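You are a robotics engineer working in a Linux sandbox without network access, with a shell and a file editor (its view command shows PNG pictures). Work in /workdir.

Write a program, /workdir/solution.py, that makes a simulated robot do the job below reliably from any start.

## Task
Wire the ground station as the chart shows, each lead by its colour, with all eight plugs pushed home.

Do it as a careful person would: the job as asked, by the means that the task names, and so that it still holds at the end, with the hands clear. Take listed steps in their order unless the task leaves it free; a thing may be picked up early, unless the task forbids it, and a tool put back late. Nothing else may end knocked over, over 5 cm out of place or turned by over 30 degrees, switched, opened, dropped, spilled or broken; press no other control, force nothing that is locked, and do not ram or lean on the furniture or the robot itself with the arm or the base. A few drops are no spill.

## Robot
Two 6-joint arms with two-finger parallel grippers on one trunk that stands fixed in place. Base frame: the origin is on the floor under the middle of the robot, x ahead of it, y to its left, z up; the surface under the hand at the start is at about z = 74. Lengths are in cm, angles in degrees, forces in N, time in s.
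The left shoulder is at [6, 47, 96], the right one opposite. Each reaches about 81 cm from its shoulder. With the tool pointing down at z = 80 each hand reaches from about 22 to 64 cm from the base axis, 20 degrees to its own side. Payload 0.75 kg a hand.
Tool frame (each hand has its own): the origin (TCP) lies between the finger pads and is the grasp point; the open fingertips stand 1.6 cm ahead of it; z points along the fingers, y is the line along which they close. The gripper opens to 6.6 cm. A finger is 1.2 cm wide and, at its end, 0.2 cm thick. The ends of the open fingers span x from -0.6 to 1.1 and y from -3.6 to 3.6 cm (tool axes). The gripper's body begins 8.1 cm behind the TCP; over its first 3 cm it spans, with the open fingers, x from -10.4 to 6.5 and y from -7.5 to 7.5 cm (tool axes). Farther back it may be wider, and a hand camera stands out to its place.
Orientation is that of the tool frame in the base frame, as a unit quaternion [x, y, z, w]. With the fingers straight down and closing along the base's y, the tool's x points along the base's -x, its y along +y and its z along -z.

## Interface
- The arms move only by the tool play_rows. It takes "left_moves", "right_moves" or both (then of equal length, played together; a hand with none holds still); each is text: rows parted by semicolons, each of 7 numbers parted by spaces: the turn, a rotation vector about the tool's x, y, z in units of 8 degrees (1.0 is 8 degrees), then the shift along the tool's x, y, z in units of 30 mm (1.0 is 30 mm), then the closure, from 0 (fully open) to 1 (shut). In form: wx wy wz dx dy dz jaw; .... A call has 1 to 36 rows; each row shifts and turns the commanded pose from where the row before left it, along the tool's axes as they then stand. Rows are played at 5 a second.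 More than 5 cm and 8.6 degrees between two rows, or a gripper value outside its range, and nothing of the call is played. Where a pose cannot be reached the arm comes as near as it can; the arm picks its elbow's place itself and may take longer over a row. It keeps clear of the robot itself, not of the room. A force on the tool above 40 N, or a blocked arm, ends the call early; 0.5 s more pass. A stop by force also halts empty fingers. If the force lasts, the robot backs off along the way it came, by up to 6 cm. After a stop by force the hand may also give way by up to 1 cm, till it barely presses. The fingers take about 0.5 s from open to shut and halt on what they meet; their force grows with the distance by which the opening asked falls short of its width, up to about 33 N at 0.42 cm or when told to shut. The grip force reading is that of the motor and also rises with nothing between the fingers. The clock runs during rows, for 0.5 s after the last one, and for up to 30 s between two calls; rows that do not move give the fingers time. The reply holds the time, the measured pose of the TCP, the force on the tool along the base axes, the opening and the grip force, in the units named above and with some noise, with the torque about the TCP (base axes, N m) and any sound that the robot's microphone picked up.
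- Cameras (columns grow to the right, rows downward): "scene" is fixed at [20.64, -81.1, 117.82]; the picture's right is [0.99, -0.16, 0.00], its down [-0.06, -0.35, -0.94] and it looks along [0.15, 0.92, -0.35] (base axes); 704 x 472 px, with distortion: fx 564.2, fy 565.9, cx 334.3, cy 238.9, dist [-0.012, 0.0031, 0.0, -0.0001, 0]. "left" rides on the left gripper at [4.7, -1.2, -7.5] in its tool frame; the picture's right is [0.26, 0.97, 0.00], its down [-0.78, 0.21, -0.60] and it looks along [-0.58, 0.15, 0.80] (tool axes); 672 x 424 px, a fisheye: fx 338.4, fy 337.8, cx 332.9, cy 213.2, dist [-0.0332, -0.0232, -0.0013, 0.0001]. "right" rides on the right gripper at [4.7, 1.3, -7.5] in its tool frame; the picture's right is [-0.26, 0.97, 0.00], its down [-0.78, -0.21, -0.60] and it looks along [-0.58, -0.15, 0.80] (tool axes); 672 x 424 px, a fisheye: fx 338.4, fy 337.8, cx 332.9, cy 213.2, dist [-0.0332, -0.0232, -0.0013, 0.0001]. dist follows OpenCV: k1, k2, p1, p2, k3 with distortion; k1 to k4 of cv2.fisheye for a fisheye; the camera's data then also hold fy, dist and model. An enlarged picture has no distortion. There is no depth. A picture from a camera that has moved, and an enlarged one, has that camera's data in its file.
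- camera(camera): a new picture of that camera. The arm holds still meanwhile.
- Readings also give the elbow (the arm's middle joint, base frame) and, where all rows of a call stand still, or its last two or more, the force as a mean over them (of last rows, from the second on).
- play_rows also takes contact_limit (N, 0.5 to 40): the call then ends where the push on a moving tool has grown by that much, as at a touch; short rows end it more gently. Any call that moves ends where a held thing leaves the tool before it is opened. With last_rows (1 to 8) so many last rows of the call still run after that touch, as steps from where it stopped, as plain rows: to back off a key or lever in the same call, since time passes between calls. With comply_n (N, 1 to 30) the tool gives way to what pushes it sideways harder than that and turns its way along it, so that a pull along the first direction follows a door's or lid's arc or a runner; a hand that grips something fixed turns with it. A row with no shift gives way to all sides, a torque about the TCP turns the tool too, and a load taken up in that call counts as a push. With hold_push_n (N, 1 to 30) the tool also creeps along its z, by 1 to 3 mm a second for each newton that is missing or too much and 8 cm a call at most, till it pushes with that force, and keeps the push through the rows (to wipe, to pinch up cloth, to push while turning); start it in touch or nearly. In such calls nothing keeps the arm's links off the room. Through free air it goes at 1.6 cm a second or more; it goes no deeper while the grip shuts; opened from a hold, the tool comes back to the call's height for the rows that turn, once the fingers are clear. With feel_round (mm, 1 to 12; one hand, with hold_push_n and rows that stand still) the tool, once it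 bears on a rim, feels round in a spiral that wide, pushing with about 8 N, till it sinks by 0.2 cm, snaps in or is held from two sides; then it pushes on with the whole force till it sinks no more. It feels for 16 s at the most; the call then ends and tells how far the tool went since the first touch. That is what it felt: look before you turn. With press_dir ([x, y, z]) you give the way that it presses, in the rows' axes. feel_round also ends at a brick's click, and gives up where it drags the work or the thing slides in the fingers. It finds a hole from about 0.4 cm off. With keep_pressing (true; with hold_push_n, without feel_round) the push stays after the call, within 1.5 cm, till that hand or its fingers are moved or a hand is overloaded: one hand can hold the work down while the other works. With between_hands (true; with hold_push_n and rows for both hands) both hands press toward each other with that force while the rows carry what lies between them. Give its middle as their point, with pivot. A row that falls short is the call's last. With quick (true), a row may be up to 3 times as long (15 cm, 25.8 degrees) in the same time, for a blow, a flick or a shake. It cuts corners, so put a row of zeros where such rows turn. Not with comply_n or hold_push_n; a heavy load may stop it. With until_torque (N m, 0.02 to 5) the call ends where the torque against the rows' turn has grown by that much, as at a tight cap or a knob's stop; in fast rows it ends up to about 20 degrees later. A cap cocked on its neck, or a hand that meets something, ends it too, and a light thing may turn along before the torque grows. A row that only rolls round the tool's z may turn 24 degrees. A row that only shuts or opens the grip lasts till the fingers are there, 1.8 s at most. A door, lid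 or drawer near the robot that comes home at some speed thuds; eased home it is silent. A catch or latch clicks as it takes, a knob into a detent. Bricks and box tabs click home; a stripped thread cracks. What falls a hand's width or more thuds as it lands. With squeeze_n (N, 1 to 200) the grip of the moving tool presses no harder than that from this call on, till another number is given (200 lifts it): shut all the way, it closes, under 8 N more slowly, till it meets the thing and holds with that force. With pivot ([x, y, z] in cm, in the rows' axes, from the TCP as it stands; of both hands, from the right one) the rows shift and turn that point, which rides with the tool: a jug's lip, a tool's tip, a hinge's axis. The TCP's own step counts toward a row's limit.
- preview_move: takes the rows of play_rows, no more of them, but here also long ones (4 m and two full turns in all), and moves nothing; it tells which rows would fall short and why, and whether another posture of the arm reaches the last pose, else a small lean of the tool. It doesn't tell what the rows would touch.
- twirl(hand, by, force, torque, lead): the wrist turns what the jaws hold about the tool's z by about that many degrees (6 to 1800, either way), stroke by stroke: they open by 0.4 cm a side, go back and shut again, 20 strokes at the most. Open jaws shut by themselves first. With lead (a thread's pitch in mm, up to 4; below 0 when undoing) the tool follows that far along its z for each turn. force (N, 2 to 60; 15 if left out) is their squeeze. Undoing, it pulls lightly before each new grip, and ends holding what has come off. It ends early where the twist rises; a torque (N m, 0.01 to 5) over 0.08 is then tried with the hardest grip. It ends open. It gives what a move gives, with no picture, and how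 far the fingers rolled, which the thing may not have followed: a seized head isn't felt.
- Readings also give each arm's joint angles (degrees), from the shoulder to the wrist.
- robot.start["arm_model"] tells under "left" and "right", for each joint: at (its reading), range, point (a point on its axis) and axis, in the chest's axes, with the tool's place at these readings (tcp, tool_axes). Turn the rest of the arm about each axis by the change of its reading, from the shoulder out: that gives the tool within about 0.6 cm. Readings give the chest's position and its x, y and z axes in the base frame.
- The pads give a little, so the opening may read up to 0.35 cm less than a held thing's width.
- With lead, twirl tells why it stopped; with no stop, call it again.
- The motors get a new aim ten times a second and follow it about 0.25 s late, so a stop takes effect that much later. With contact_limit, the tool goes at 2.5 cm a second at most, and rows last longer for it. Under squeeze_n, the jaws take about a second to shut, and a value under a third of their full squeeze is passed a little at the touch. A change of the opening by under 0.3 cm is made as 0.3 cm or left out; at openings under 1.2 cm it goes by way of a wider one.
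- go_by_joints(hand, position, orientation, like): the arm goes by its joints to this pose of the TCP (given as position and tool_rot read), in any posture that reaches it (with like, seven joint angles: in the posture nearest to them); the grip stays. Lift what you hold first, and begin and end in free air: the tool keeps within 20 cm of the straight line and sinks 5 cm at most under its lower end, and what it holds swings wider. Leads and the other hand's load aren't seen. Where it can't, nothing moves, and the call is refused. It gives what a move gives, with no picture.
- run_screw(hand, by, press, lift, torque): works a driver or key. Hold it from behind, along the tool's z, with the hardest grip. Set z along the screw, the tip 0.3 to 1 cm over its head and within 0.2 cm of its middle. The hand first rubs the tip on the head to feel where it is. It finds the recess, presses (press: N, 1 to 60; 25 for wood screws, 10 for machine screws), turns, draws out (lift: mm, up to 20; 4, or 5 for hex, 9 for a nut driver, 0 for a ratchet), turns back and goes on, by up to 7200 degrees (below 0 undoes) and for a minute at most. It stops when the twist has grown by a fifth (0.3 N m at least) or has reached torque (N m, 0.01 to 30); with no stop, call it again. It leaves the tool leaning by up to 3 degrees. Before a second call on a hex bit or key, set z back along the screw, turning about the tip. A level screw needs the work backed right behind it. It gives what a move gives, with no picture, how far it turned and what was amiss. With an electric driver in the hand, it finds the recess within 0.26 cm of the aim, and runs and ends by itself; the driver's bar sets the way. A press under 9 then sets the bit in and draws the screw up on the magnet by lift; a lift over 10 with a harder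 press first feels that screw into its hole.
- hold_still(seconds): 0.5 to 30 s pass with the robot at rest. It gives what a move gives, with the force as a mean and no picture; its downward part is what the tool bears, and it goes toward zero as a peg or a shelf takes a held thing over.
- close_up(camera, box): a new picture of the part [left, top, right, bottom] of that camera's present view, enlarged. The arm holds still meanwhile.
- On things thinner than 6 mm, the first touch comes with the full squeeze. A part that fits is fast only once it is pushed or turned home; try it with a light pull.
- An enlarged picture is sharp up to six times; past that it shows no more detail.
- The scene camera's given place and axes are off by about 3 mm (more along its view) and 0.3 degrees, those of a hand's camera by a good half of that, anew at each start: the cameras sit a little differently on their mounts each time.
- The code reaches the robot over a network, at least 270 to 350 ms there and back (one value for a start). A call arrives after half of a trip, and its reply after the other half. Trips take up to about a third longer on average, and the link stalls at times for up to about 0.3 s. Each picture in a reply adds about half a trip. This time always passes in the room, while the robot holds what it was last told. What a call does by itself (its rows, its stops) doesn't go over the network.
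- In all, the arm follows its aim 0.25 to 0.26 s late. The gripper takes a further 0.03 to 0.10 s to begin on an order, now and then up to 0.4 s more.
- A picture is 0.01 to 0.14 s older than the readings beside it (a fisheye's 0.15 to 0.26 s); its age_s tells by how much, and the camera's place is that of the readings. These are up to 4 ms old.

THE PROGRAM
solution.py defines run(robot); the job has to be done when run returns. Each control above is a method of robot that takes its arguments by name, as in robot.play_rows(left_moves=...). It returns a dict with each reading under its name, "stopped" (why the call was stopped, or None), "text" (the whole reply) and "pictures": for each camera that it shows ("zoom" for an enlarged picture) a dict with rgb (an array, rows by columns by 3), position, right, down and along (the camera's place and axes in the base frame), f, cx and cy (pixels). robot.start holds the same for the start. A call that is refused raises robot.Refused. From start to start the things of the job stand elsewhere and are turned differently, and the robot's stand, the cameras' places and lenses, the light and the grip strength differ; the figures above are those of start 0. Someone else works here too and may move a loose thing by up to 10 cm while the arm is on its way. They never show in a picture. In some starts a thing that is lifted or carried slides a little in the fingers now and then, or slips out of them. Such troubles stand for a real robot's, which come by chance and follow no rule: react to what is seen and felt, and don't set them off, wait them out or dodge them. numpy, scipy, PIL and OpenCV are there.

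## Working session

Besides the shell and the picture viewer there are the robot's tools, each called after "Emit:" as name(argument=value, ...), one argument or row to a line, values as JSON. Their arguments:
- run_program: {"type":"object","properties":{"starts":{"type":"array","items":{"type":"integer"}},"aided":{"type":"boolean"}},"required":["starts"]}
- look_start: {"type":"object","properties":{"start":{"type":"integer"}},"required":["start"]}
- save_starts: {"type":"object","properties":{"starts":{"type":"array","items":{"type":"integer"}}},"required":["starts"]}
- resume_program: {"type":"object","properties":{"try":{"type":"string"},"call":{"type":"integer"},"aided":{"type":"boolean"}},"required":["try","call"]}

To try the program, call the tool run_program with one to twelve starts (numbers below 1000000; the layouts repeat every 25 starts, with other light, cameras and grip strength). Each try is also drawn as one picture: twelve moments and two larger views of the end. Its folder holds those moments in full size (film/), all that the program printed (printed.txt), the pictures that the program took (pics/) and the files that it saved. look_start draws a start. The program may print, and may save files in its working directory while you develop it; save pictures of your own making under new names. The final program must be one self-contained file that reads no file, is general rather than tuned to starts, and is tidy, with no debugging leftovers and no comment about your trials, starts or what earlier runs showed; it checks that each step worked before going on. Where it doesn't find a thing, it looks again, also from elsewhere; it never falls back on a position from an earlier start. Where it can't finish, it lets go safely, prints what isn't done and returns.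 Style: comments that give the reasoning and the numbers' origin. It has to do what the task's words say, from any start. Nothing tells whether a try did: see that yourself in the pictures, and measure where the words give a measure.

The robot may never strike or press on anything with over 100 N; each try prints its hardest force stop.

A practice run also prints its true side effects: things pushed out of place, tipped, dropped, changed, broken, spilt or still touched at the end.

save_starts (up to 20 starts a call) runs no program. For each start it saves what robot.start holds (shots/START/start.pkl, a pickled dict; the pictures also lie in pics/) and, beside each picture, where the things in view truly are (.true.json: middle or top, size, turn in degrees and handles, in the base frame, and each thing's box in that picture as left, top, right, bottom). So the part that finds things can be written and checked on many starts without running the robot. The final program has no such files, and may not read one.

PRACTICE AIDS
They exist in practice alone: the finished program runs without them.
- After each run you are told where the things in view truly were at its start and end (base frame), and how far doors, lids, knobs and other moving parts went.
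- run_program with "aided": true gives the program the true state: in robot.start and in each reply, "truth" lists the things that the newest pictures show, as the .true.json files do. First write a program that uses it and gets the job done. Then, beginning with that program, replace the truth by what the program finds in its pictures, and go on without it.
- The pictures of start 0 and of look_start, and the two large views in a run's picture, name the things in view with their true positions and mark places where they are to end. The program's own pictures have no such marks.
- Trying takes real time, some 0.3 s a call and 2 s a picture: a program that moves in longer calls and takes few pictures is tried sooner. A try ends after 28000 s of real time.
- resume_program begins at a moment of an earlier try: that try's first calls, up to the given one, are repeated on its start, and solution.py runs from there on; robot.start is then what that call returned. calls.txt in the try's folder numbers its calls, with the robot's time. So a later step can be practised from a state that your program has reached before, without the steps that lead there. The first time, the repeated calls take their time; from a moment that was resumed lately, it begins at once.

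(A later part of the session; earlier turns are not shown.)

```bash
cd /workdir; sed -n 1,370p dev/part2.py
```

```text
# ---------------------------------------------------------------- hands, plugs and cords
WIRING = {"black": ("POWER OUT A", "MONITOR DC IN"), "red": ("POWER OUT B", "RECEIVER DC IN"),
          "yellow": ("RECEIVER AV OUT", "RECORDER AV IN"), "white": ("MONITOR AV IN", "RECORDER AV OUT")}
COLOUR_OF = {socket: colour for colour, sockets in WIRING.items() for socket in sockets}
MATE = {socket: mate for sockets in WIRING.values() for socket, mate in (sockets, sockets[::-1])}
CORD_LENGTH = 38.0
SURE = 0.68
HOME_GAP = 0.2
RELAY, BURIAL = 12, 20
Grip = namedtuple("Grip", "tilt along cost")
PLUGGING_GRIPS = [Grip(25, -0.3, 0), Grip(15, -0.6, 0.5), Grip(35, -0.35, 1)]
GRIPS = PLUGGING_GRIPS + [Grip(0, 0.3, 2), Grip(-25, 0.6, 4)]
MAP_LOW, MAP_HIGH = (-30, -44), (4, 44)
PLACES = grid(np.arange(-26, -1, 2), np.arange(-40, 41, 2), [BODY_WIDE])
STATION_BOXES = [([BOARD_X[0], BOARD_Y[0], -9], [BOARD_X[1], BOARD_Y[1], BOARD_Z]), ([4, BOARD_Y[0], 0], [30, BOARD_Y[1], 11]),
                 *(([0, low, 0], [BOX_DEPTH, high, top]) for _, low, high, top in BOXES)]
Plug = namedtuple("Plug", "colour pose score")
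Seat = namedtuple("Seat", "pose arm grip")
Step = namedtuple("Step", "cost plug arm grip socket spot source hoist", defaults=(None, None, None, False))


def shifted(pose, x=0.0, y=0.0, z=0.0):
    return frame(pose[:3, :3], pose[:3, 3] + [x, y, z])


def backed(pose, distance):
    return pose @ frame(shift=[0, 0, -distance])


def pointing(tilt):
    return turned("y", 180 - tilt)


@cache
def hand_on_plug(grip):
    """The tool's pose in the frame of a lying plug, with the fingertips on the table beside its body."""
    return frame(pointing(grip.tilt), [grip.along, 0, -BODY_WIDE - (FINGER[:2] @ pointing(grip.tilt).T)[:, 2].min()])


def in_socket(socket, gap=0.0, roll=0.0):
    """A plug's pose on a socket's axis, with this gap between its body and the face."""
    return frame(turned("x", roll), socket_centre(socket) - [BODY_LONG + gap, 0, 0])


def plug_cloud(colour, pose):
    return [place(pose, cloud[::3]) for cloud in plug_parts(colour).values()]


def plug_box(socket):
    return socket_centre(socket) - [4.5, 0.8, 0.8], socket_centre(socket) + 0.8


@cache
def gripper_cloud(opening):
    finger = np.vstack([np.linspace(a, b, 8) for a, b in combinations(FINGER, 2)]) + [0, opening / 2, 0]
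    return np.vstack([finger, finger * [1, -1, 1], grid(np.linspace(-10.4, 6.5, 10), np.linspace(-7.5, 7.5, 9), [-8.1])])


@cache
def gripper_sweep(grip):
    """The open gripper on its way down to a plug, in the plug's frame."""
    return np.vstack([place(backed(hand_on_plug(grip), back), gripper_cloud(3.0)) for back in (0, 2, 4)])


def clearance(points, boxes):
    """How far these points stay from the boxes, up to 1 cm."""
    low, high = np.array(boxes).transpose(1, 0, 2)[:, :, None]
    points = points[((points > low.min(0) - 1) & (points < high.max(0) + 1)).all(1)]
    return np.linalg.norm(points - np.clip(points, low, high), axis=-1).min(initial=1.0)


def cord_between(a, b):
    """Where a cord will run, seen from above, in steps of 1 cm: it is stiff enough to leave both plugs straight backward."""
    t = np.linspace(0, 1, 41)[:, None]
    for bulge in range(30, 0, -2):
        p, q, r, s = (place(end, [-BODY_LONG - BOOT - back, 0, 0])[:2] for end, back in ((a, 0), (a, bulge), (b, bulge), (b, 0)))
        points = (1 - t) ** 3 * p + 3 * (1 - t) ** 2 * t * q + 3 * (1 - t) * t ** 2 * r + t ** 3 * s
        run = np.cumsum(np.linalg.norm(np.diff(points, axis=0, prepend=points[:1]), axis=1))
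        if run[-1] < CORD_LENGTH:
            break
    return np.stack([np.interp(np.arange(CORD_LENGTH), run, part) for part in points.T], 1)


def cover(pose, plug, end):
    """From 0 to 1, how surely a plug's half of its cord comes between fingers that take another plug at this pose.
    The farther along the cord, the less well its course is known."""
    run = np.arange(19)
    cord = cord_between(plug, shifted(plug, -30) if end is None else end)[run]
    local = place(inverse(pose), np.column_stack([cord, 0 * run]))[:, :2]
    distance = np.linalg.norm(local - np.clip(local, [-3, 0], [1, 0]), axis=1)
    return (ramp(distance, 3.2 + 0.12 * run, 1.8 + 0.04 * run) * np.interp(run, [10, 18], [1, 0.6])).max()


def hindrance(pose, socket, end):
    """From 0 to 1, how much a plug in this socket, with its cord running to the pose end, bars a plug that lies at pose."""
    room = clearance(place(pose, gripper_sweep(PLUGGING_GRIPS[0])), [plug_box(socket)])
    return max(cover(pose, in_socket(socket), end), ramp(room, 1.0, 0.3))


def in_sight(view, camera, places):
    """At which of these places a plug would be wholly in view, and near enough to be made out."""
    local = place(inverse(camera), places[:, None] + grid([-2.5, 0, 2], [-1.5, 1.5], [0]))
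    return view.shows(local).all(1) & (np.linalg.norm(local[:, 0], axis=1) < min(44, 2 * camera[2, 3]))


def posture_cost(arm, *tools):
    """A stretched arm aims and pushes badly, and a straight wrist whirls."""
    spare, bend = min(map(arm.spare_reach, tools)), min(map(arm.wrist_bend, tools))
    return np.inf if spare < 0 else 12 * ramp(spare, 4, 0) ** 2 + 4 * ramp(bend, 16, 6) + (40 if bend < 5 else 0)


def roll_for(arm, socket, tool_on_plug):
    """The plugs are round where it counts, so a hand reaches farther by rolling one toward its own shoulder.
    Gives what speaks against the best roll, and that roll."""
    return min((abs(roll) / 6 + posture_cost(arm, *(in_socket(socket, gap, roll) @ tool_on_plug for gap in (0, 4))), roll)
               for roll in -arm.sign * np.arange(0, 26, 2.5))


@cache
def socket_cost(arm, grip, socket):
    return roll_for(arm, socket, hand_on_plug(grip))[0]


def cheapest(steps):
    return min(filter(None, steps), key=lambda step: step.cost, default=None)


# ---------------------------------------------------------------- what to do next
class Bench:
    """What is known of the leads, and which step is the best one from there."""

    def __init__(self, arms):
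        self.arms, self.loose, self.seated = arms, [], {}
        self.failures, self.relays, self.hoists = Counter(), Counter(), Counter()
        # Where the table hasn't been seen, it counts as if a cord lay at every hand's width.
        self.clutter = np.full(np.round(np.subtract(MAP_HIGH, MAP_LOW) / TableMap.CELL).astype(int), 0.08, np.float32)

    def mistrust(self, aim, arm, grip):
        return 3 * self.failures[aim, arm, grip] + 2 * sum(self.failures[aim, arm, other] for other in GRIPS)

    def free_sockets(self, colour):
        return [socket for socket in WIRING[colour] if socket not in self.seated]

    def other_end(self, plug):
        ends = [other.pose for other in self.loose if other.colour == plug.colour and other is not plug]
        return next(iter(ends + [self.seated[socket].pose for socket in WIRING[plug.colour] if socket in self.seated]), None)

    def grip_cost(self, arm, pose, grip):
        """What speaks against taking or leaving a lying plug so; infinite where it can't be done."""
        tool = pose @ hand_on_plug(grip)
        cost = grip.cost + posture_cost(arm, tool, backed(tool, 7))
        if cost < np.inf:
            room = clearance(place(pose, gripper_sweep(grip)), STATION_BOXES + [plug_box(socket) for socket in self.seated])
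            cost += 6 * ramp(room, 0.8, 0.1) + (30 if room < 0.1 else 0)
        return cost

    def direct_steps(self, plug):
        """For each socket that it can go straight into, the best way to take a plug there."""
        steps = []
        for arm, grip in product(self.arms, PLUGGING_GRIPS):
            sockets = [socket for socket in self.free_sockets(plug.colour) if socket_cost(arm, grip, socket) < np.inf]
            cost = self.grip_cost(arm, plug.pose, grip) if sockets else np.inf
            steps += [Step(cost + socket_cost(arm, grip, socket) + self.mistrust(socket, arm, grip), plug, arm, grip, socket)
                      for socket in sockets if cost < np.inf]
        return {step.socket: step for step in sorted(steps, key=lambda step: -step.cost)}

    def best_order(self, plugs):
        """Seated cords arch over the table, and a plug under one can't be taken out. Gives the cost of the best
        order in which to seat these plugs, its first plug and socket, and how much that step bars each plug."""
        direct = [self.direct_steps(plug) for plug in plugs]
        ends = {colour: [k for k, plug in enumerate(plugs) if plug.colour == colour] for colour in WIRING}

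        @cache
        def barred_by(k, socket, end):
            return hindrance(plugs[k].pose, socket, None if end is None else in_socket(end) if end in SOCKETS else plugs[end].pose)

        def barred(k, filled, left):
            return max((barred_by(k, socket, MATE[socket] if MATE[socket] in filled else
                                  next((end for end in ends[COLOUR_OF[socket]] if end in left), None)) for socket in filled), default=0)

        @cache
        def step_cost(k, socket, end):
            cost = min(direct[k][socket].cost if socket in direct[k] else np.inf, RELAY)
            if end is not None:
                # Ends that change sides put a loop into the cord, and a far socket drags the other end along.
                cost += 3 * ((plugs[k].pose[1, 3] - plugs[end].pose[1, 3]) * (SOCKETS[socket] - SOCKETS[MATE[socket]]) < 0)
                cost += 0.5 * max(0, apart(in_socket(socket), plugs[end].pose) - 26)
            return cost

        @cache
        def rest(filled, left):
            # A lead with one end in lies less surely than one with both.
            half_done = 0.3 * sum(MATE[socket] not in filled for socket in filled)
            return min(((half_done + BURIAL * barred(k, filled, left) + rest(filled | {socket}, left - {k})[0]
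                         + step_cost(k, socket, next((end for end in ends[plugs[k].colour] if end in left - {k}), None)), k, socket)
                        for k in left for socket in WIRING[plugs[k].colour] if socket not in filled), default=(0, None, None))

        filled, left = frozenset(self.seated), frozenset(range(len(plugs)))
        cost, first, socket = rest(filled, left)
        before = [barred(k, filled, left) for k in range(len(plugs))]
        after = [0 if k == first else barred(k, filled | {socket}, left - {first}) for k in range(len(plugs))]
        return cost, first, direct[first].get(socket), before, after

    def crowding(self, x, y):
        """What speaks against a place for the cords and things that lie within a gripper's opening round it."""
        row, column = (np.subtract((x, y), MAP_LOW) / TableMap.CELL).astype(int)
        return 40 * self.clutter[row - 25:row + 25, column - 22:column + 23].mean()

    def spots(self, plug, arm, grip, within):
        """Places a hand's width apart at which this arm could leave the plug, best first, each with what speaks against it."""
        others, end = [other.pose for other in self.loose if other is not plug], self.other_end(plug)
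        spots = []
        for x, y, yaw in grid(np.arange(-21, -6, 2), np.arange(-30, 28, 1.5), [0] if grip.tilt >= 0 else [-80, 80]):
            spot = lying(x, y, yaw)
            cost = self.crowding(x, y) + posture_cost(arm, spot @ hand_on_plug(grip))
            cost += 12 * ramp(min((apart(spot, other) for other in others), default=9), 6, 2) + 0.05 * apart(spot, plug.pose)
            # The farther from the sockets, the less sure is where the cords will come to lie.
            cost += 0.3 * max(0, -11 - x)
            span = 0 if end is None else apart(spot, end)
            if cost < np.inf and 4 < apart(spot, plug.pose) < within and span < 31:
                spots.append((cost + 0.5 * max(0, span - 24), spot))
        kept = []
        for cost, spot in sorted(spots, key=lambda spot: spot[0]):
            if len(kept) < 30 and all(apart(spot, other) > 3.5 for _, other in kept):
                kept.append((cost, spot))
        return [(cost + self.grip_cost(arm, spot, grip) + 6 * sum(cover(other, spot, end) for other in others), spot) for cost, spot in kept]

    def best_relay(self, plug, arm, grip, cost=0.0, within=np.inf):
        """The step that leaves a plug where the rest of the job goes best; its cost includes that of the rest."""
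        others = [other for other in self.loose if other is not plug and other.score > SURE]
        steps = [Step(cost + spot_cost + self.best_order(others + [plug._replace(pose=spot)])[0], plug, arm, grip, spot=spot)
                 for spot_cost, spot in self.spots(plug, arm, grip, within) if spot_cost < 60]
        return cheapest(steps)

    def relay(self, plug, cost=0.0):
        """The best way, with either arm, to lay a loose plug elsewhere."""
        steps = []
        for arm in self.arms:
            grip_cost, grip = min((self.grip_cost(arm, plug.pose, grip) + self.mistrust(plug.colour, arm, grip), grip) for grip in GRIPS)
            if grip_cost < np.inf:
                steps.append(self.best_relay(plug, arm, grip, cost + grip_cost))
        return cheapest(steps)

    def vacate(self, socket):
        """The step that pulls a seated plug and lays it on the table."""
        seat = self.seated.pop(socket)
        step = self.best_relay(Plug(COLOUR_OF[socket], seat.pose, 1), seat.arm, seat.grip)
        self.seated[socket] = seat
        return step and step._replace(source=socket)

    def fetch_lost(self):
        """A plug that isn't on the table hangs on another lead, or off the edge. Its own cord is the handle to it."""
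        for colour, sockets in WIRING.items():
            loose, seated = [plug for plug in self.loose if plug.colour == colour], self.seated.keys() & sockets
            if len(loose) + len(seated) == 1 and self.hoists[colour] < 4:
                self.hoists[colour] += 1
                if step := self.relay(*loose) if loose else self.vacate(*seated):
                    return step._replace(hoist=True)
        return None

    def choose(self):
        plugs = [plug for plug in self.loose if plug.score > SURE] or [max(self.loose, key=lambda plug: plug.score)]
        total, first, direct, before, after = self.best_order(plugs)
        movers = [k for k in range(len(plugs)) if after[k] > before[k] + 0.25]
        note("order", round(total, 1), plugs[first].colour, round(plugs[first].pose[1, 3]), direct and (direct.socket, round(direct.cost, 1)), np.round(before, 1), np.round(after, 1))
        if direct and direct.cost < RELAY and not movers:
            return direct
        # Each carry may hook cords into each other, so it has to pay, and a second one more so.
        relay = cheapest(self.relay(plugs[k], BURIAL * before[k] + 2 + 4 * self.relays[plugs[k].colour]) for k in (first, *movers))
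        note("relay", relay and round(relay.cost, 1))
        return relay if not direct or relay and relay.cost < total + max(0, direct.cost - RELAY) else direct


# ---------------------------------------------------------------- the job
class Job:
    def __init__(self, robot):
        self.robot = robot
        station = self.find_station()
        self.arms = [Arm(robot, side, station) for side in ("right", "left")]
        self.bench = Bench(self.arms)
        self.arm, self.step, self.held, self.in_the_way = None, None, None, None
        self.friction, self.misses, self.snags = np.zeros(3), 0, Counter()
        self.hints, self.duds, self.unchecked = [], [], []
        poses = [frame(pointing(0), at) for at in grid([-24, -19, -14, -10], np.arange(-30, 31, 6), [24])]
        self.lookouts = [(arm, pose, in_sight(arm.lens, pose @ arm.mount, PLACES))
                         for arm in self.arms for pose in poses if arm.spare_reach(pose) > 0 and arm.wrist_bend(pose) > 10]

    # ------------------------------------------------------------ looking
    def station_pictures(self):
        yield self.robot.start["pictures"]["scene"]
        for camera in ("scene", "right", "left"):
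            yield self.robot.camera(camera=camera)["pictures"][camera]

    def find_station(self):
        for picture in self.station_pictures():
            view, camera = View(picture), pose_of_camera(picture)
            prior = inverse(camera) @ search_station(view, camera)
            doubt = spread(2, 2, 0.4, 0.4, 0.4, 0.4) if view.fisheye is None else spread(1, 1, 1, 4, 4, 4)
            fit = fit_station(view, prior, doubt, inverse(prior)[:3, 3])
            station = camera @ fit.pose
            note("station", station[:3, 3], round(heading(station), 1), matched(fit, "ring"), matched(fit, "board", "box"))
            if matched(fit)[0] >= 60 and matched(fit)[1] > 0.5:
                return frame(turned("z", heading(station)), [*station[:2, 3], TABLE_Z])
        raise Failed("the station is not to be seen")

    def park(self, arm):
        arm.move(arm.base @ frame(pointing(0), [30, 36 * arm.sign, TABLE_Z + 26]), step=2.8)

    def use(self, arm):
        if arm is not self.arm:
            self.park(self.arms[self.arms[0] is arm])
            self.arm = arm

    def orient(self, blockers=()):
        """Take a whole picture and put the arm's readings right by the station in it."""
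        arm = self.arm
        seated = [body for socket, seat in self.bench.seated.items() for body in plug_cloud(COLOUR_OF[socket], seat.pose)]
        view = arm.look([*seated, *blockers])
        fit = fit_station(view, inverse(arm.camera), arm.pose_doubt, arm.pose[:3, 3])
        rings, board = matched(fit, "ring"), matched(fit, "board")
        surprise = fit.step @ np.linalg.solve(arm.pose_doubt, fit.step)
        good = rings[0] >= 12 and rings[1] > 0.6 and board[0] >= 12 and surprise < 25
        note("orient", "ok" if good else "BAD", np.round([*rings, *board], 2), fit.step, round(surprise, 1), "sd", np.sqrt(np.diag(fit.doubt)))
        if good:
            arm.learn(fit)
        return view

    def take_bearings(self):
        """An arm is first put right from high up, where its camera sees most of the sockets."""
        arm, sockets = self.arm, np.array([socket_centre(socket) for socket in SOCKETS])
        poses = [pose for owner, pose, _ in self.lookouts if owner is arm]
        for pose in sorted(poses, key=lambda pose: -arm.lens.shows(place(inverse(pose @ arm.mount), sockets), 0.1).sum())[:5]:
            if not arm.oriented:
                arm.move(pose, step=2.8, opening=6.6)
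                self.orient()

    def spot_plugs(self):
        """Bring the list of loose plugs up to date with what the hand sees of the table."""
        view, bench = self.orient(), self.bench
        table = TableMap(view, self.arm.camera, MAP_LOW, MAP_HIGH)
        bench.clutter[table.seen] = 1 - likeness(table.rgb, "green")[table.seen]
        plugs = []
        for colour in filter(bench.free_sockets, WIRING):
            known = [plug for plug in bench.loose if plug.colour == colour]
            found = [Plug(colour, pose, score + 0.2 * any(plug.score > SURE and apart(plug.pose, pose) < 1.5 for plug in known)
                          - 0.15 * sum(apart(dud, pose) < 1.5 for dud in self.duds)) for score, pose in table.plugs(colour)]
            # One that this view doesn't show is still where it was, unless a better one has turned up.
            unseen = [plug._replace(score=min(plug.score, SURE + 0.01)) for plug in known
                      if not in_sight(view, self.arm.camera, plug.pose[None, :3, 3])[0]]
            kept = []
            for plug in sorted(found + unseen, key=lambda plug: -plug.score):
                if plug.score > 0.45 and all(apart(plug.pose, other.pose) > 2 for other in kept):
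                    kept.append(plug)
            plugs += kept[:len(bench.free_sockets(colour))]
        bench.loose = sorted(plugs, key=lambda plug: plug.pose[1, 3])
        note("loose", " ".join(f"{p.colour}({p.pose[0, 3]:.0f},{p.pose[1, 3]:.0f},{heading(p.pose):.0f}:{p.score:.2f})" for p in bench.loose))

    def search(self):
        """Look over the table till no plug is missing, each time from where most is to be gained."""
        chance = 0.1 + np.exp(-0.5 * ((PLACES[:, 0] + 8) / 5) ** 2) * (np.abs(PLACES[:, 1]) < 31)
        for hint in self.hints:
            chance += 15 * np.exp(-0.5 * (np.linalg.norm(PLACES - hint[:3, 3], axis=1) / 3) ** 2)
        lookouts = list(self.lookouts)
        for views in range(16):
            found = sum(plug.score > SURE for plug in self.bench.loose)
            if found + len(self.bench.seated) == len(SOCKETS):
                self.hints = []
                break
```

```bash
cd /workdir; sed -n 371,740p dev/part2.py; cat dev/dbg.py
```

```text
            if found and views >= 6:
                break
            gains = [chance[seen].sum() * (1.3 if arm is self.arm else 1) for arm, _, seen in lookouts]
            arm, pose, seen = lookouts.pop(np.argmax(gains))
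            chance[seen] *= 0.1
            self.use(arm)
            arm.move(pose, step=2.8, opening=6.6)
            self.spot_plugs()

    def fit_plug(self, view, colour, prior, doubt, starts=np.zeros((1, 6)), reaches=(0.3, 0.2, 0.15, 0.1, 0.07, 0.05, 0.04)):
        """The best of the fits from several beginnings, and which share of the plug's outline it matches."""
        fits = [fit_outline(view, prior, plug_outline(colour), doubt, reaches, start=start, margin=None) for start in starts]
        fit = max(fits, key=lambda fit: matched(fit)[0] - 2 * fit.step @ np.linalg.solve(doubt, fit.step))
        SHOW(view, fit)
        note("plug", list(fit.shares.values()), fit.step)
        return fit, matched(fit, "body", "boot")[1]

    def cord_across(self, view, colour, pose):
        """The socket whose cord, in this enlarged view, runs over a lying plug or hangs beside it between the fingers."""
        to_camera = inverse(self.arm.camera)
        zone = place(pose, grid(np.arange(-2.3, 1.4, 0.1), np.arange(-2, 2, 0.1), [BODY_WIDE]))
        zone = place(to_camera, zone[zone[:, 0] < -1.2])
        zone = zone[view.shows(zone)]
        parts = plug_cloud(colour, to_camera @ pose)
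        # The pin and the blurred outline pass for black or white, so they count on neither side.
        on_plug = np.any([covered(zone, part, -0.012) for part in parts[:2]], 0)
        off_plug = ~np.any([covered(zone, part, 0.012) for part in parts], 0)
        for socket in sorted(self.bench.seated, key=lambda socket: abs(SOCKETS[socket] - pose[1, 3])) if len(zone) else ():
            rgb = view.sample(view.pixels(zone))
            # The sheen on a black plug is as colourless as a white cord, but darker.
            area = 0.01 * (likeness(rgb, COLOUR_OF[socket]) > 0.5) * (COLOUR_OF[socket] != "white" or rgb[:, 1] > 150)
            over, beside = area[on_plug].sum() * (COLOUR_OF[socket] != colour), area[off_plug].sum() * (pose[0, 3] > -14)
            end = in_socket(MATE[socket]) if MATE[socket] in self.bench.seated else None
            if over > 0.2 or beside > 0.7 and hindrance(pose, socket, end) > 0.2:
                note("SNAG", socket, over, beside)
                return socket
        return None

    def check(self, socket):
        """Look at a seated plug from close by, in doubt twice; gives the step that puts it right if it isn't home."""
        colour, seat, shifts = COLOUR_OF[socket], self.bench.seated[socket], []
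        self.use(seat.arm)
        for back in (6, 4):
            seat.arm.move(backed(seat.pose @ hand_on_plug(seat.grip), back), step=2.0, opening=4.0)
            self.orient()
            view = seat.arm.look(close_on=np.vstack(plug_cloud(colour, seat.pose)[:2]))
            # One that has come loose stands off the face and droops.
            starts = [[-gap, 0, -0.03 * droop, 0, -droop, 0] for gap, droop in ((0, 0), (0.35, 0), (0.7, 5), (0.7, 12), (1.1, 12), (1.1, 25))]
            fit, share = self.fit_plug(view, colour, inverse(seat.arm.camera) @ seat.pose, spread(0.6, 0.1, 0.2, 5, 8, 3), starts)
            note("gap", socket, round(-fit.step[0], 2), round(share, 2))
            if share > 0.3:
                shifts.append(fit.step[:3])
                if -np.mean(shifts, 0)[0] < HOME_GAP:
                    return None
        return Step(0, Plug(colour, shifted(seat.pose, *(shifts[-1] if shifts else ())), 1), seat.arm, seat.grip, socket, source=socket)

    # ------------------------------------------------------------ handling
    def holding(self):
        return self.held is not None and 1.1 < self.arm.opening < 1.5

    def aim_at(self, colour, pose, opening):
        """Bring the open fingers over a plug that is within a few mm of this pose. Gives the enlarged view
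        from there and the plug's pose as it shows in that."""
        arm = self.arm
        arm.move(backed(pose @ hand_on_plug(self.step.grip) @ frame(shift=[0, -arm.middle, 0]), 3), step=0.7, opening=opening)
        view = arm.look(close_on=np.vstack(plug_cloud(colour, pose)[:3]))
        fit, share = self.fit_plug(view, colour, inverse(arm.camera) @ pose, spread(0.4, 0.4, 0.15, 5, 3, 4), reaches=(0.5, 0.3, 0.2, 0.1, 0.06))
        return view, arm.camera @ fit.pose if share > 0.35 else pose

    def grasp(self, pose, seen):
        """Close the fingers on a plug whose roll and pitch are best taken from pose, and the rest from seen."""
        arm, grip = self.arm, self.step.grip
        hand = hand_on_plug(grip) @ frame(shift=[0, -arm.middle, 0])
        tool = frame(turned("z", heading(seen) - heading(pose)) @ pose[:3, :3], seen[:3, 3]) @ hand
        arm.move(backed(tool, 1), shifted(tool, z=-0.15), step=0.5, free=False)
        held, self.friction = inverse(arm.pose) @ seen, arm.force
        note("down", np.round(arm.force, 1), np.round((inverse(tool) @ arm.pose)[:3, 3], 2))
        arm.set_opening(0)
        note("width", arm.opening)
        # The pads leave the plug only its place in their plane, and its pitch.
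        self.held = frame(pointing(grip.tilt).T @ turned("y", turn_between(inverse(hand), held)[1]), [held[0, 3], arm.middle, held[2, 3]])

    def pick(self, plug):
        arm, bench, grip = self.arm, self.bench, self.step.grip
        arm.move(backed(plug.pose @ hand_on_plug(grip), 7), step=2.5, opening=4.0)
        self.spot_plugs()
        near = [other for other in bench.loose if other.colour == plug.colour and apart(other.pose, plug.pose) < 2]
        # One that is propped on cords looks turned another way from each side.
        askew = near and abs(heading(inverse(near[0].pose) @ plug.pose)) > 25
        if not near or askew and self.misses < 2:
            self.hints.append(plug.pose)
            raise Failed("the plug is not where it was seen")
        pose = lying(*near[0].pose[:2, 3], heading(plug.pose)) if askew else near[0].pose
        sweep = place(pose, gripper_sweep(grip))
        self.in_the_way = next((socket for socket in bench.seated if clearance(sweep, [plug_box(socket)]) < 0.05), None)
        if self.in_the_way:
            raise Failed("a seated plug leaves the fingers no room")
        view, seen = self.aim_at(plug.colour, pose, 5.0 if askew else 3.0)
        snag = self.cord_across(view, plug.colour, seen)
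        self.snags[plug.colour] += bool(snag)
        if snag and self.snags[plug.colour] == 3:
            self.in_the_way = snag
            raise Failed("a cord stays over the plug")
        self.grasp(pose, seen)
        if arm.opening < 1.1:
            self.duds.append(pose)
            raise Failed("the fingers missed the plug")
        self.forget(plug.colour)
        if askew or not self.holding() or snag and self.snags[plug.colour] < 5:
            # A cord that is caught between the fingers springs back once they have drawn the plug aside and opened.
            relay = bench.best_relay(plug._replace(pose=pose), arm, grip, within=7)
            note("DRAG", relay and relay.spot[:2, 3])
            arm.move(shifted(arm.pose, z=1.5), step=0.6)
            self.lay_down(relay.spot if relay else shifted(pose, x=-4), 1.5)
            raise Failed("the plug had to be drawn clear first")
        arm.move(shifted(arm.pose, z=1.5), shifted(arm.pose, x=min(0, -9 - plug.pose[0, 3]), z=6.5), step=1.2)

    def forget(self, colour):
        """A lead that is handled moves at both ends, so these have to be looked for anew."""
        self.hints += [plug.pose for plug in self.bench.loose if plug.colour == colour]
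        self.bench.loose = [plug for plug in self.bench.loose if plug.colour != colour]

    def unplug(self, plug, socket):
        self.arm.move(backed(plug.pose @ hand_on_plug(self.step.grip), 6), step=2.0, opening=4.0)
        self.orient()
        self.grasp(plug.pose, self.aim_at(plug.colour, plug.pose, 3.0)[1])
        del self.bench.seated[socket]
        self.forget(plug.colour)
        if self.arm.opening < 1.1:
            raise Failed("the socket is empty")
        self.pull_out(socket)
        self.arm.move(shifted(self.arm.pose, x=-2, z=2.5), step=1.2)

    def hoist(self, spot):
        """Lift the held plug by its cord's length, which draws the other one to the clear place under the hand.
        The hand points forward, so that the arm reaches that high and the cord hangs from the boot without a kink."""
        arm = self.arm
        tops = [frame(pointing(60), [x, y, CORD_LENGTH + 3]) for x, y in grid([-8, -12, -16], np.arange(-30, 31, 2))]
        top = min(tops, key=lambda top: posture_cost(arm, top) + self.bench.crowding(top[0, 3] - 4, top[1, 3]) + 0.3 * abs(abs(top[1, 3] - spot[1, 3]) - 12))
        note("HOIST", top[:3, 3])
        arm.move(top, step=1.2)
        self.hints.append(lying(*top[:2, 3], 0))
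        # Lowered backward, the hanging plug comes to lie with its pin toward the station.
        arm.move(shifted(top, x=-10, z=-16), step=1.2)

    def lay_down(self, spot, height=6.5):
        tool = spot @ inverse(self.held)
        tool = shifted(tool, z=max(0, -place(tool, FINGER[:2])[:, 2].min()))
        self.arm.move(shifted(tool, z=height), step=min(1.5, height / 2))
        self.arm.move(shifted(tool, z=1), shifted(tool, z=0.05), step=0.5, free=False)
        self.hints.append(spot)
        self.let_go()
        self.withdraw()

    def socket_entered(self):
        """The socket in which the held plug's pin is, if any."""
        if self.held is not None and self.arm.opening > 1.1:
            for socket in WIRING[self.step.plug.colour]:
                if self.tip(socket)[0] > 0.25 and np.linalg.norm(self.tip(socket)[1:]) < 1:
                    return socket
        return None

    def let_go(self):
        if socket := self.socket_entered():
            roll = turn_between(in_socket(socket), self.arm.pose @ self.held)[0]
            self.bench.seated[socket] = Seat(in_socket(socket, 0, roll), self.arm, self.step.grip)
            self.unchecked.append(socket)
        self.held = None
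        self.arm.set_opening(min(6.6, max(2.4, self.arm.opening + 1)))
        self.arm.move(backed(self.arm.pose, 3.5), step=1.0)

    def withdraw(self):
        self.arm.move(shifted(backed(self.arm.pose, 3), x=-1, z=3), step=1.5)

    def sight(self, socket):
        """From one enlarged picture, the plug's pose in the hand and the hand's place before the socket.
        Tells whether the socket was made out."""
        arm, colour = self.arm, COLOUR_OF[socket]
        if not self.holding():
            raise Failed("the plug has left the fingers")
        prior = inverse(arm.mount) @ self.held
        view = arm.look(close_on=np.vstack([*plug_cloud(colour, arm.pose @ self.held)[:3], disc(0, RING) + socket_centre(socket)]))
        # It may have slid or swivelled between the pads.
        fit, share = self.fit_plug(view, colour, prior, spread(0.4, 0.2, 0.4, 1, 6, 1.5), grid([0, -0.4, 0.4], [0], [0, -0.3, 0.3], [0], [0], [0]))
        if share < 0.45:
            wider = self.fit_plug(view, colour, prior, spread(0.7, 0.2, 0.5, 1, 15, 1.5), grid([0, -0.7, 0.7], [0], [0, -0.5, 0.5], [0], [0, -15, 15], [0]))
            if wider[1] > share + 0.08:
                fit, share = wider
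        if share > 0.3:
            self.held = arm.mount @ fit.pose
            arm.middle = self.held[1, 3]
        view.blockers += plug_cloud(colour, inverse(arm.mount) @ self.held)
        edges = socket_outline(socket, True)
        mouth = fit_outline(view, inverse(arm.camera), lambda _: edges, arm.pose_doubt, (0.3, 0.2, 0.12, 0.06, 0.06), arm.pose[:3, 3], margin=0.006)
        SHOW(view, mouth)
        surprise = mouth.step @ np.linalg.solve(arm.pose_doubt, mouth.step)
        good = matched(mouth)[0] >= 8 and matched(mouth)[1] > 0.6 and surprise < 40
        note("mouth", "ok" if good else "BAD", list(mouth.shares.values()), mouth.step, round(surprise, 1))
        if good:
            arm.learn(mouth)
        return good

    def tip(self, socket):
        """The held plug's tip, from the middle of the socket's mouth."""
        return place(self.arm.pose @ self.held, [BODY_LONG + PINS[COLOUR_OF[socket]].length, 0, 0]) - socket_centre(socket)

    def tool_at(self, socket, tip, roll, trim=(0, 0, 0)):
        """The tool's pose that puts the held plug's tip there."""
        pin = PINS[COLOUR_OF[socket]].length
        return shifted(nudged(in_socket(socket, pin, roll), [0, 0, 0, *trim], np.array([BODY_LONG + pin, 0, 0])), *tip) @ inverse(self.held)

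    def enter(self, socket):
        """Creep up to the mouth; tells whether the tip came to it squarely."""
        for _ in range(8):
            tip = self.tip(socket)
            note("creep", tip, np.round(self.arm.force, 1))
            if tip[0] > -0.12:
                return np.linalg.norm(tip[1:]) < 0.13
            self.arm.creep(np.array([0.2, *np.clip(-0.8 * tip[1:], -0.12, 0.12), 0, 0, 0]))
        return False

    def strain(self, socket, roll, way):
        """Push (way 1) or pull (-1) the held plug along the socket's axis, 2 N harder at each step, keeping it square.
        Yields the force and the tip's place after each step."""
        arm, trim, extra = self.arm, np.zeros(3), np.zeros(3)
        for force in range(2, 31, 2):
            # The force is read with the friction of the running joints on top; at 40 N the robot would stop.
            wanted, before = self.friction * [way, way, 1] - [way * force, 0, 0], self.tip(socket)
            if np.linalg.norm(wanted) > 38:
                return
            aim = before if before[0] > 0.3 else [max(before[0], 0.1), 0, 0]
            arm.press(self.tool_at(socket, aim, roll, trim), extra + [way * force, 0, 0], way)
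            tip, turn = self.tip(socket), turn_between(in_socket(socket, 0, roll), arm.pose @ self.held)
            trim = np.clip(trim - 0.5 * turn, -1.5, 1.5)
            if tip[0] > 0.3 and abs(tip[0] - before[0]) < 0.06:
                extra = np.clip(extra + 0.5 * (arm.force - wanted), -10, 10)
            note("push" if way > 0 else "pull", force, tip, np.round(arm.force, 1), np.round(turn, 1), np.round(extra, 1))
            yield force, tip

    def push(self, socket, roll):
        """Tells whether the plug snapped home, or at least went all the way."""
        arm, snaps, self.friction = self.arm, self.arm.sounds["snap"], self.arm.force
        with suppress(Failed):
            for force, tip in self.strain(socket, roll, 1):
                on_rim = force >= 6 and tip[0] < 0.2
                if arm.sounds["snap"] > snaps or on_rim or np.abs(tip[1:]).max() > 0.4:
                    break
        arm.press(arm.pose, np.zeros(3))
        return arm.sounds["snap"] > snaps or self.tip(socket)[0] > PINS[COLOUR_OF[socket]].length - 0.15

    def pull_out(self, socket):
        pulls = self.strain(socket, turn_between(in_socket(socket), self.arm.pose @ self.held)[0], -1)
        while self.tip(socket)[0] > 0.25:
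            if next(pulls, None) is None:
                self.arm.press(self.arm.pose, np.zeros(3), -1)
                raise Failed("the plug sticks in the socket")
        self.arm.move(shifted(self.arm.pose, x=-2.5), step=0.5)

    def roll_at(self, socket):
        """The roll with which the plug, as it now sits in the hand, can be pushed home."""
        cost, roll = roll_for(self.arm, socket, inverse(self.held))
        leading_edge = place(in_socket(socket, 0, roll) @ inverse(self.held), np.linspace(FINGER[1], FINGER[2], 20))
        if cost == np.inf or clearance(leading_edge, STATION_BOXES) < 0.05:
            raise Failed("the plug sits badly in the fingers")
        return roll

    def insert(self, socket):
        arm, roll = self.arm, self.roll_at(socket)
        arm.move(self.tool_at(socket, [-5, 0, 3], roll), self.tool_at(socket, [-3.5, 0, 0], roll), self.tool_at(socket, [-2, 0, 0], roll), step=1.5)
        self.orient(plug_cloud(COLOUR_OF[socket], arm.pose @ self.held))
        sighted = self.sight(socket)
        for _ in range(5):
            roll = self.roll_at(socket)
            arm.move(self.tool_at(socket, [-2.3, 0, 0], roll), self.tool_at(socket, [-0.8, 0, 0], roll), step=0.4)
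            sighted |= self.sight(socket)
            if not sighted:
                arm.doubt, arm.oriented = arm.doubt + arm.FAULTS / 4, False
                raise Failed("the socket is not where it should be")
            turn = turn_between(in_socket(socket, 0, roll), arm.pose @ self.held)
            if np.abs(turn[1:]).max() > 1.5 or not self.enter(socket):
                note("AGAIN", turn)
                continue
            if self.push(socket, roll):
                return self.let_go()
            note("RETRY")
            self.pull_out(socket)
        raise Failed("the plug does not go in")

    def recover(self):
        """Leave whatever is in the hand on the table, and get the hand clear."""
        arm, step = self.arm, self.step
        for attempt in range(4):
            try:
                if self.holding() and attempt < 2 and not self.socket_entered():
                    arm.move(shifted(arm.pose, x=min(0, -8 - arm.pose[0, 3])), step=0.8)
                    relay = self.bench.best_relay(step.plug._replace(pose=arm.pose @ self.held), arm, step.grip)
                    self.lay_down(relay.spot if relay else lying(*step.plug.pose[:2, 3], heading(step.plug.pose)))
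                elif self.held is not None or arm.pose[2, 3] < 7:
                    self.hints.append(shifted(arm.pose, z=BODY_WIDE - arm.pose[2, 3]))
                    self.let_go()
                    self.withdraw()
                return
            except Failed as reason:
                note("FAILED AGAIN", reason)

    def next_step(self):
        """What to do now; None when all is done, or nothing more can be."""
        bench = self.bench
        if len(bench.seated) == len(SOCKETS) or any([arm.sounds.pop("pop", 0) for arm in self.arms]):
            # Work on one plug may have loosened others.
            self.unchecked = sorted(bench.seated, key=lambda socket: -abs(SOCKETS[socket] - self.arm.pose[1, 3]))
        while self.unchecked:
            if step := self.check(self.unchecked.pop()):
                return step
        self.search()
        blocking, self.in_the_way = self.in_the_way, None
        return blocking and bench.vacate(blocking) or bench.fetch_lost() or (bench.choose() if bench.loose else None)

    def carry_out(self, step):
        note("=====", step.plug.colour, step.source or step.plug.pose[:2, 3], step.arm.side, step.grip.tilt, step.socket or step.spot[:2, 3])
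        self.use(step.arm)
        self.take_bearings()
        if step.source:
            self.unplug(step.plug, step.source)
            self.arm.sounds.pop("pop", 0)
        else:
            self.pick(step.plug)
        if step.hoist:
            self.hoist(step.spot)
        if step.socket:
            self.insert(step.socket)
        else:
            self.bench.relays[step.plug.colour] += 1
            self.lay_down(step.spot)

    def run(self):
        for _ in range(50):
            try:
                self.step = None
                self.step = self.next_step()
                if self.step is None:
                    break
                self.carry_out(self.step)
                self.misses = 0
            except Failed as reason:
                note("FAILED", reason)
                self.misses += 1
                if self.step:
                    self.bench.failures[self.step.socket or self.step.plug.colour, self.step.arm, self.step.grip] += 1
                self.recover()
            self.arm.unwind()
        for arm in self.arms:
            with suppress(Failed):
                self.park(arm)
        note("END", len(self.bench.seated))
        return [socket for socket in SOCKETS if socket not in self.bench.seated or socket in self.unchecked]


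def run(robot):
    try:
        undone = Job(robot).run()
    except Failed as reason:
        print(f"Nothing was wired: {reason}.")
        return
    for socket in undone:
        print(f"Not done: the {COLOUR_OF[socket]} plug is not home in {socket}.")
"""Development wrapper: logs views and fits of core."""
import sys,os,pickle,builtins,traceback
import numpy as np,cv2
np.set_printoptions(precision=2,suppress=True,linewidth=250)
def load():
    src=''.join(open('/workdir/dev/'+f+os.environ.get('VER','')+'.py').read() for f in('part1','part2'))
    open('/workdir/dev/core.py','w').write(src) if os.access('/workdir/dev/core.py',os.W_OK) else None
    import types
    m=types.ModuleType('core');m.CALLS=[0];m.note=lambda *a:None
    import linecache;linecache.cache['core']=(len(src),None,src.splitlines(True),'core')
    exec(compile(src,'core','exec'),m.__dict__);return m
def overlay(v,lasts):
    im=np.clip(v.rgb[...,::-1],0,255).astype(np.uint8).copy()
    for f,m,c,px,*_ in lasts:
        for b,g in zip(px,m):cv2.circle(im,tuple((b*16).astype(int)),16,(0,255,0) if g else (255,0,255),-1,cv2.LINE_AA,4)
    return np.ascontiguousarray(im[::-1,::-1])
def slim(r):
    r=dict(r)
    if r.get('pictures'):
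        r['pictures']={k:{**p,'rgb':cv2.imencode('.png',p['rgb'],[cv2.IMWRITE_PNG_COMPRESSION,1])[1]} for k,p in r['pictures'].items()}
    return r
def fat(r):
    for p in (r.get('pictures') or {}).values():p['rgb']=cv2.imdecode(p['rgb'],1)
    return r
class Spy:
    def __init__(s,robot,m,replay):
        s.r=robot;s.m=m;s.Refused=robot.Refused;s.t=0;s.pic=None;s.truth=None;s.upto=0;s.tape=open('tape.pkl','wb')
        if replay:
            s.old=open('/workdir/runs/'+replay[0]+'/tape.pkl','rb');s.upto=replay[1];s.start=fat(pickle.load(s.old))
        else:s.start=robot.start
        pickle.dump(slim(s.start),s.tape);m.LIVE=lambda:m.CALLS[0]>=s.upto
    def __getattr__(s,n):
        def g(**k):
            if s.m.CALLS[0]<s.upto:
                r=fat(pickle.load(s.old));assert r['call'][0]==n,(r['call'],n)
            else:r=getattr(s.r,n)(**k)
            pickle.dump({**slim(r),'call':(n,k)},s.tape);s.tape.flush()
            s.m.CALLS[0]+=1;s.t=r.get('t',s.t)
            if r.get('pictures'):s.pic=list(r['pictures'].values())[0];s.truth=r.get('truth')
            extra=[l for l in r.get('text','').splitlines() if not l.startswith(('left','right','chest','t:','stops so far'))] if n in('play_rows','go_by_joints') else []
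            if extra:s.m.note('TEXT',' | '.join(extra)[:300])
            return r
        return g
def run(robot,entry=None,keep=True,replay=None):
    m=load();log=[];spy=Spy(robot,m,replay);out=open('log.txt','w');os.makedirs('ov',exist_ok=True);os.makedirs('raw',exist_ok=True)
    def note(*a):
        if m.LIVE():print(f'[{m.CALLS[0]}]',*a,file=out,flush=True)
    m.note=note
    look=m.Arm.look;fo=m.fit_outline
    def look2(arm,*a,**k):
        v=look(arm,*a,**k);v.n=m.CALLS[0];v.lasts=[]
        cv2.imwrite(f'ov/{v.n:03d}.jpg',overlay(v,[]))
        if keep:
            p=dict(spy.pic);p['rgb']=cv2.imencode('.jpg',p['rgb'],[1,97,cv2.IMWRITE_JPEG_SAMPLING_FACTOR,cv2.IMWRITE_JPEG_SAMPLING_FACTOR_444])[1]
            v.rec=dict(pic=p,blockers=list(v.blockers),camera=arm.camera,pose=arm.pose,read=arm.read,base=arm.base,side=arm.side,joints=arm.joints,mount=arm.mount,opening=arm.opening,truth=spy.truth,fits=[])
            pickle.dump(v.rec,open(f'raw/{v.n:03d}.pkl','wb'))
        return v
    lasts={}
    def show(view,last):
        if isinstance(last,m.Fit):last=lasts[id(last)]
        if hasattr(view,'n'):
            view.lasts.append(last);cv2.imwrite(f'ov/{view.n:03d}.jpg',overlay(view,view.lasts))
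    m.SHOW=show
    def fo2(view,prior,outline,spread,reaches,*a,**k):
        fo2.last=(np.zeros((0,2)),[],[],[],[],np.zeros(6))
        r=fo(view,prior,outline,spread,reaches,*a,**k)
        caller=sys._getframe(1).f_code.co_name
        lasts[id(r)]=fo2.last
        if caller in('fit_station','sight') and hasattr(view,'rec'):
            view.rec['fits'].append(dict(prior=prior,pose=r.pose,shares=r.shares,doubt=spread,step=r.step,reaches=reaches,caller=caller));pickle.dump(view.rec,open(f'raw/{view.n:03d}.pkl','wb'))
        return r
    fs=m.fit_station
    def fs2(view,*a):
        r=fs(view,*a);show(view,r);return r
    m.fit_station=fs2
    fp=m.Job.fit_plug
    def fp2(job,view,colour,prior,doubt,*a,**k):
        both=fp(job,view,colour,prior,doubt,*a,**k);r=both[0]
        if hasattr(view,'rec'):
            view.rec['fits'].append(dict(prior=prior,pose=r.pose,shares=r.shares,doubt=doubt,step=r.step,colour=colour,caller='plug '+sys._getframe(1).f_code.co_name));pickle.dump(view.rec,open(f'raw/{view.n:03d}.pkl','wb'))
        return both
    m.Job.fit_plug=fp2
    m.Arm.look=look2;m.fit_outline=fo2
    try:(entry or (lambda m,r:m.run(r)))(m,spy)
    except Exception:
        note(traceback.format_exc());print('CRASH')
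```

```bash
cd /workdir; cat dev/t_plan.py; cat dev/t_txt.py; cat dev/L.sh; cat dev/pick.py; cat dev/t_bad.py; ls runs | tr '\n' ' '; df -h /workdir | tail -1
```

```text
import sys;sys.path.insert(0,'/workdir/dev')
import dbg,pickle,numpy as np,time,json
m=dbg.load();m.note=lambda *a:None;m.SHOW=lambda *a:None
class R:Refused=Exception
for n in map(int,sys.argv[1:]) if sys.argv[1:] else range(25):
    r=R();r.start=pickle.load(open(f'/workdir/shots/{n}/start.pkl','rb'));job=m.Job(r);b=job.bench;base=job.arms[0].base
    T=[t for t in json.load(open(f'/workdir/shots/{n}/pics/000_scene.true.json'))['things'] if 'plug' in t['name']]
    if len(T)!=8:print(n,'only',len(T));continue
    for t,c in zip(T,['red']*2+['black']*2+['yellow']*2+['white']*2):
        P=base@m.frame(m.turned('z',t['yaw']+90),t['centre']);b.loose.append(m.Plug(c,m.lying(*P[:2,3],m.heading(P)),1))
    out=[];t0=time.time()
    for _ in range(14):
        if not b.loose:break
        before=b.best_order(b.loose)[3];s=b.choose()
        if s is None:out.append('NONE');break
        k=[i for i,p in enumerate(b.loose) if p is s.plug][0];b.loose.pop(k)
        tag=f'{s.plug.colour[0]}{s.plug.pose[1,3]:.0f}{s.arm.side[0].upper()}'+(f'!{before[k]:.1f}' if before[k]>0.05 else '')
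        if s.socket:b.seated[s.socket]=m.Seat(m.in_socket(s.socket),s.arm,s.grip);out.append(tag+f'>{m.SOCKETS[s.socket]:.0f}'+(f'({s.cost:.0f})' if s.cost>4 else ''))
        else:b.loose.append(s.plug._replace(pose=s.spot));out.append('['+tag+f'>{s.spot[0,3]:.0f},{s.spot[1,3]:.0f}]')
    print(n,' '.join(out),round(time.time()-t0,1))
import sys,pickle,numpy as np
np.set_printoptions(precision=1,suppress=True,linewidth=200)
f=open(f'/workdir/runs/{sys.argv[1]}/tape.pkl','rb');st=pickle.load(f);want=eval(sys.argv[2]);n=0
if len(sys.argv)>3:print(np.array(st['arm_model']['right']['range']).T,np.array(st['arm_model']['left']['range']).T,sep='\n')
while n<max(want):
    r=pickle.load(f);n+=1
    if n in want:
        h=[k for k in r['call'][1] if k.endswith('moves')];h=h[0].split('_')[0] if h else 'right'
        print(n,h,np.array(r[h+'_position']),np.array(r[h+'_joint angles']),np.array(r[h+'_elbow']),[k for k in r if not k.startswith(('left','right','chest'))],[l for l in r['text'].splitlines() if not l.startswith(('left_','right_','chest','t:'))])
#!/bin/bash
awk -F'[][]' -v a=$2 -v b=$3 '$2>=a && $2<=b' /workdir/runs/$1/log.txt | grep -vE "${5:-orient}"| sed -E 's/np.float64//; s/  +/ /g'| cut -c1-${4:-150}
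import sys,glob,os,cv2,numpy as np
d=glob.glob('/workdir/runs/'+sys.argv[1])[0];ns=[int(a) for a in sys.argv[2].split(',')];w=int(sys.argv[3]) if sys.argv[3:] else 500;cols=int(sys.argv[4]) if sys.argv[4:] else 3
have=sorted(int(os.path.basename(f)[:-4]) for f in glob.glob(d+'/ov/*.jpg'))
ims=[]
for n in ns:
    n=max([h for h in have if h<=n]);i=cv2.imread(f'{d}/ov/{n:03d}.jpg');h=int(w*0.66);s=min(w/i.shape[1],h/i.shape[0]);i=cv2.resize(i,None,fx=s,fy=s,interpolation=cv2.INTER_AREA)
    o=np.zeros((h,w,3),np.uint8);o[:i.shape[0],:i.shape[1]]=i[:h,:w];cv2.putText(o,str(n),(4,18),0,0.6,(255,255,255),2);ims.append(o)
while len(ims)%cols:ims.append(0*ims[0])
if os.path.exists('/workdir/pics/a.png'):os.remove('/workdir/pics/a.png')
cv2.imwrite('/workdir/pics/a.png',np.vstack([np.hstack(ims[k:k+cols]) for k in range(0,len(ims),cols)]))
import sys,glob,pickle,re;sys.path.insert(0,'/workdir/dev')
import dbg,numpy as np,cv2
m=dbg.load()
def view_of(r):
    p=dict(r['pic']);p['rgb']=cv2.imdecode(p['rgb'],1);return m.View(p,r['blockers'])
def good(fit,doubt):
    rings,board=m.matched(fit,'ring'),m.matched(fit,'board');s=fit.step@np.linalg.solve(doubt,fit.step)
    return rings[0]>=12 and rings[1]>.6 and board[0]>=12 and s<25,np.round([*rings,*board,s],2)
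for f in sorted(glob.glob('/workdir/runs/018_start*/log.txt')):
    for l in open(f):
        if 'orient BAD' not in l:continue
        n=int(l[1:l.index(']')]);r=pickle.load(open(f.replace('log.txt',f'raw/{n:03d}.pkl'),'rb'));F=r['fits'][0];v=view_of(r)
        rings=[c for k,c in F['shares'].items() if k.startswith('ring')];rings=np.sum(rings+[(0,0)],0)
        if rings[1]<12:continue
        edges=m.station_outline(m.SOCKETS);pivot=r['pose'][:3,3]
        start=m.climb(m.station_scorer(v,2.5),F['prior'],F['doubt'],pivot)
        a=m.fit_outline(v,F['prior'],lambda _:edges,F['doubt'],(0.7,0.5,0.3,0.2,0.15),pivot,start)
        b=m.fit_outline(v,F['prior'],lambda _:edges,F['doubt'],(1.2,0.9,0.7,0.5,0.3,0.2,0.15),pivot)
        print(f.split('/')[3][4:],n,rings,round(np.trace(F['doubt']),2),'climb',*good(a,F['doubt']),a.step[:3],'wide',*good(b,F['doubt']),b.step[:3])
003_start0 004_start0 005_start0 006_start0 006_start14 006_start18 006_start22 006_start5 006_start6 006_start7 006_start9 007_start0 007_start7 008_start0 009_start0 010_start0 011_start0 012_start0 013_start0 013_start9 014_start0 015_start0 015_start1 015_start6 015_start9 016_start0 016_start1 016_start11 016_start14 016_start18 016_start21 016_start3 016_start7 017_start0 017_start1 017_start11 017_start14 017_start18 017_start21 017_start3 017_start7 018_start27 018_start29 018_start3 018_start30 018_start31 018_start33 018_start34 018_start35 018_start37 018_start38 018_start40 018_start7 019_start30 020_start25 020_start26 020_start36 020_start39 020_start41 020_start42 020_start43 020_start44 020_start45 020_start46 020_start47 020_start48 /dev/vda        252G  8.2G   73G  11% /
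```

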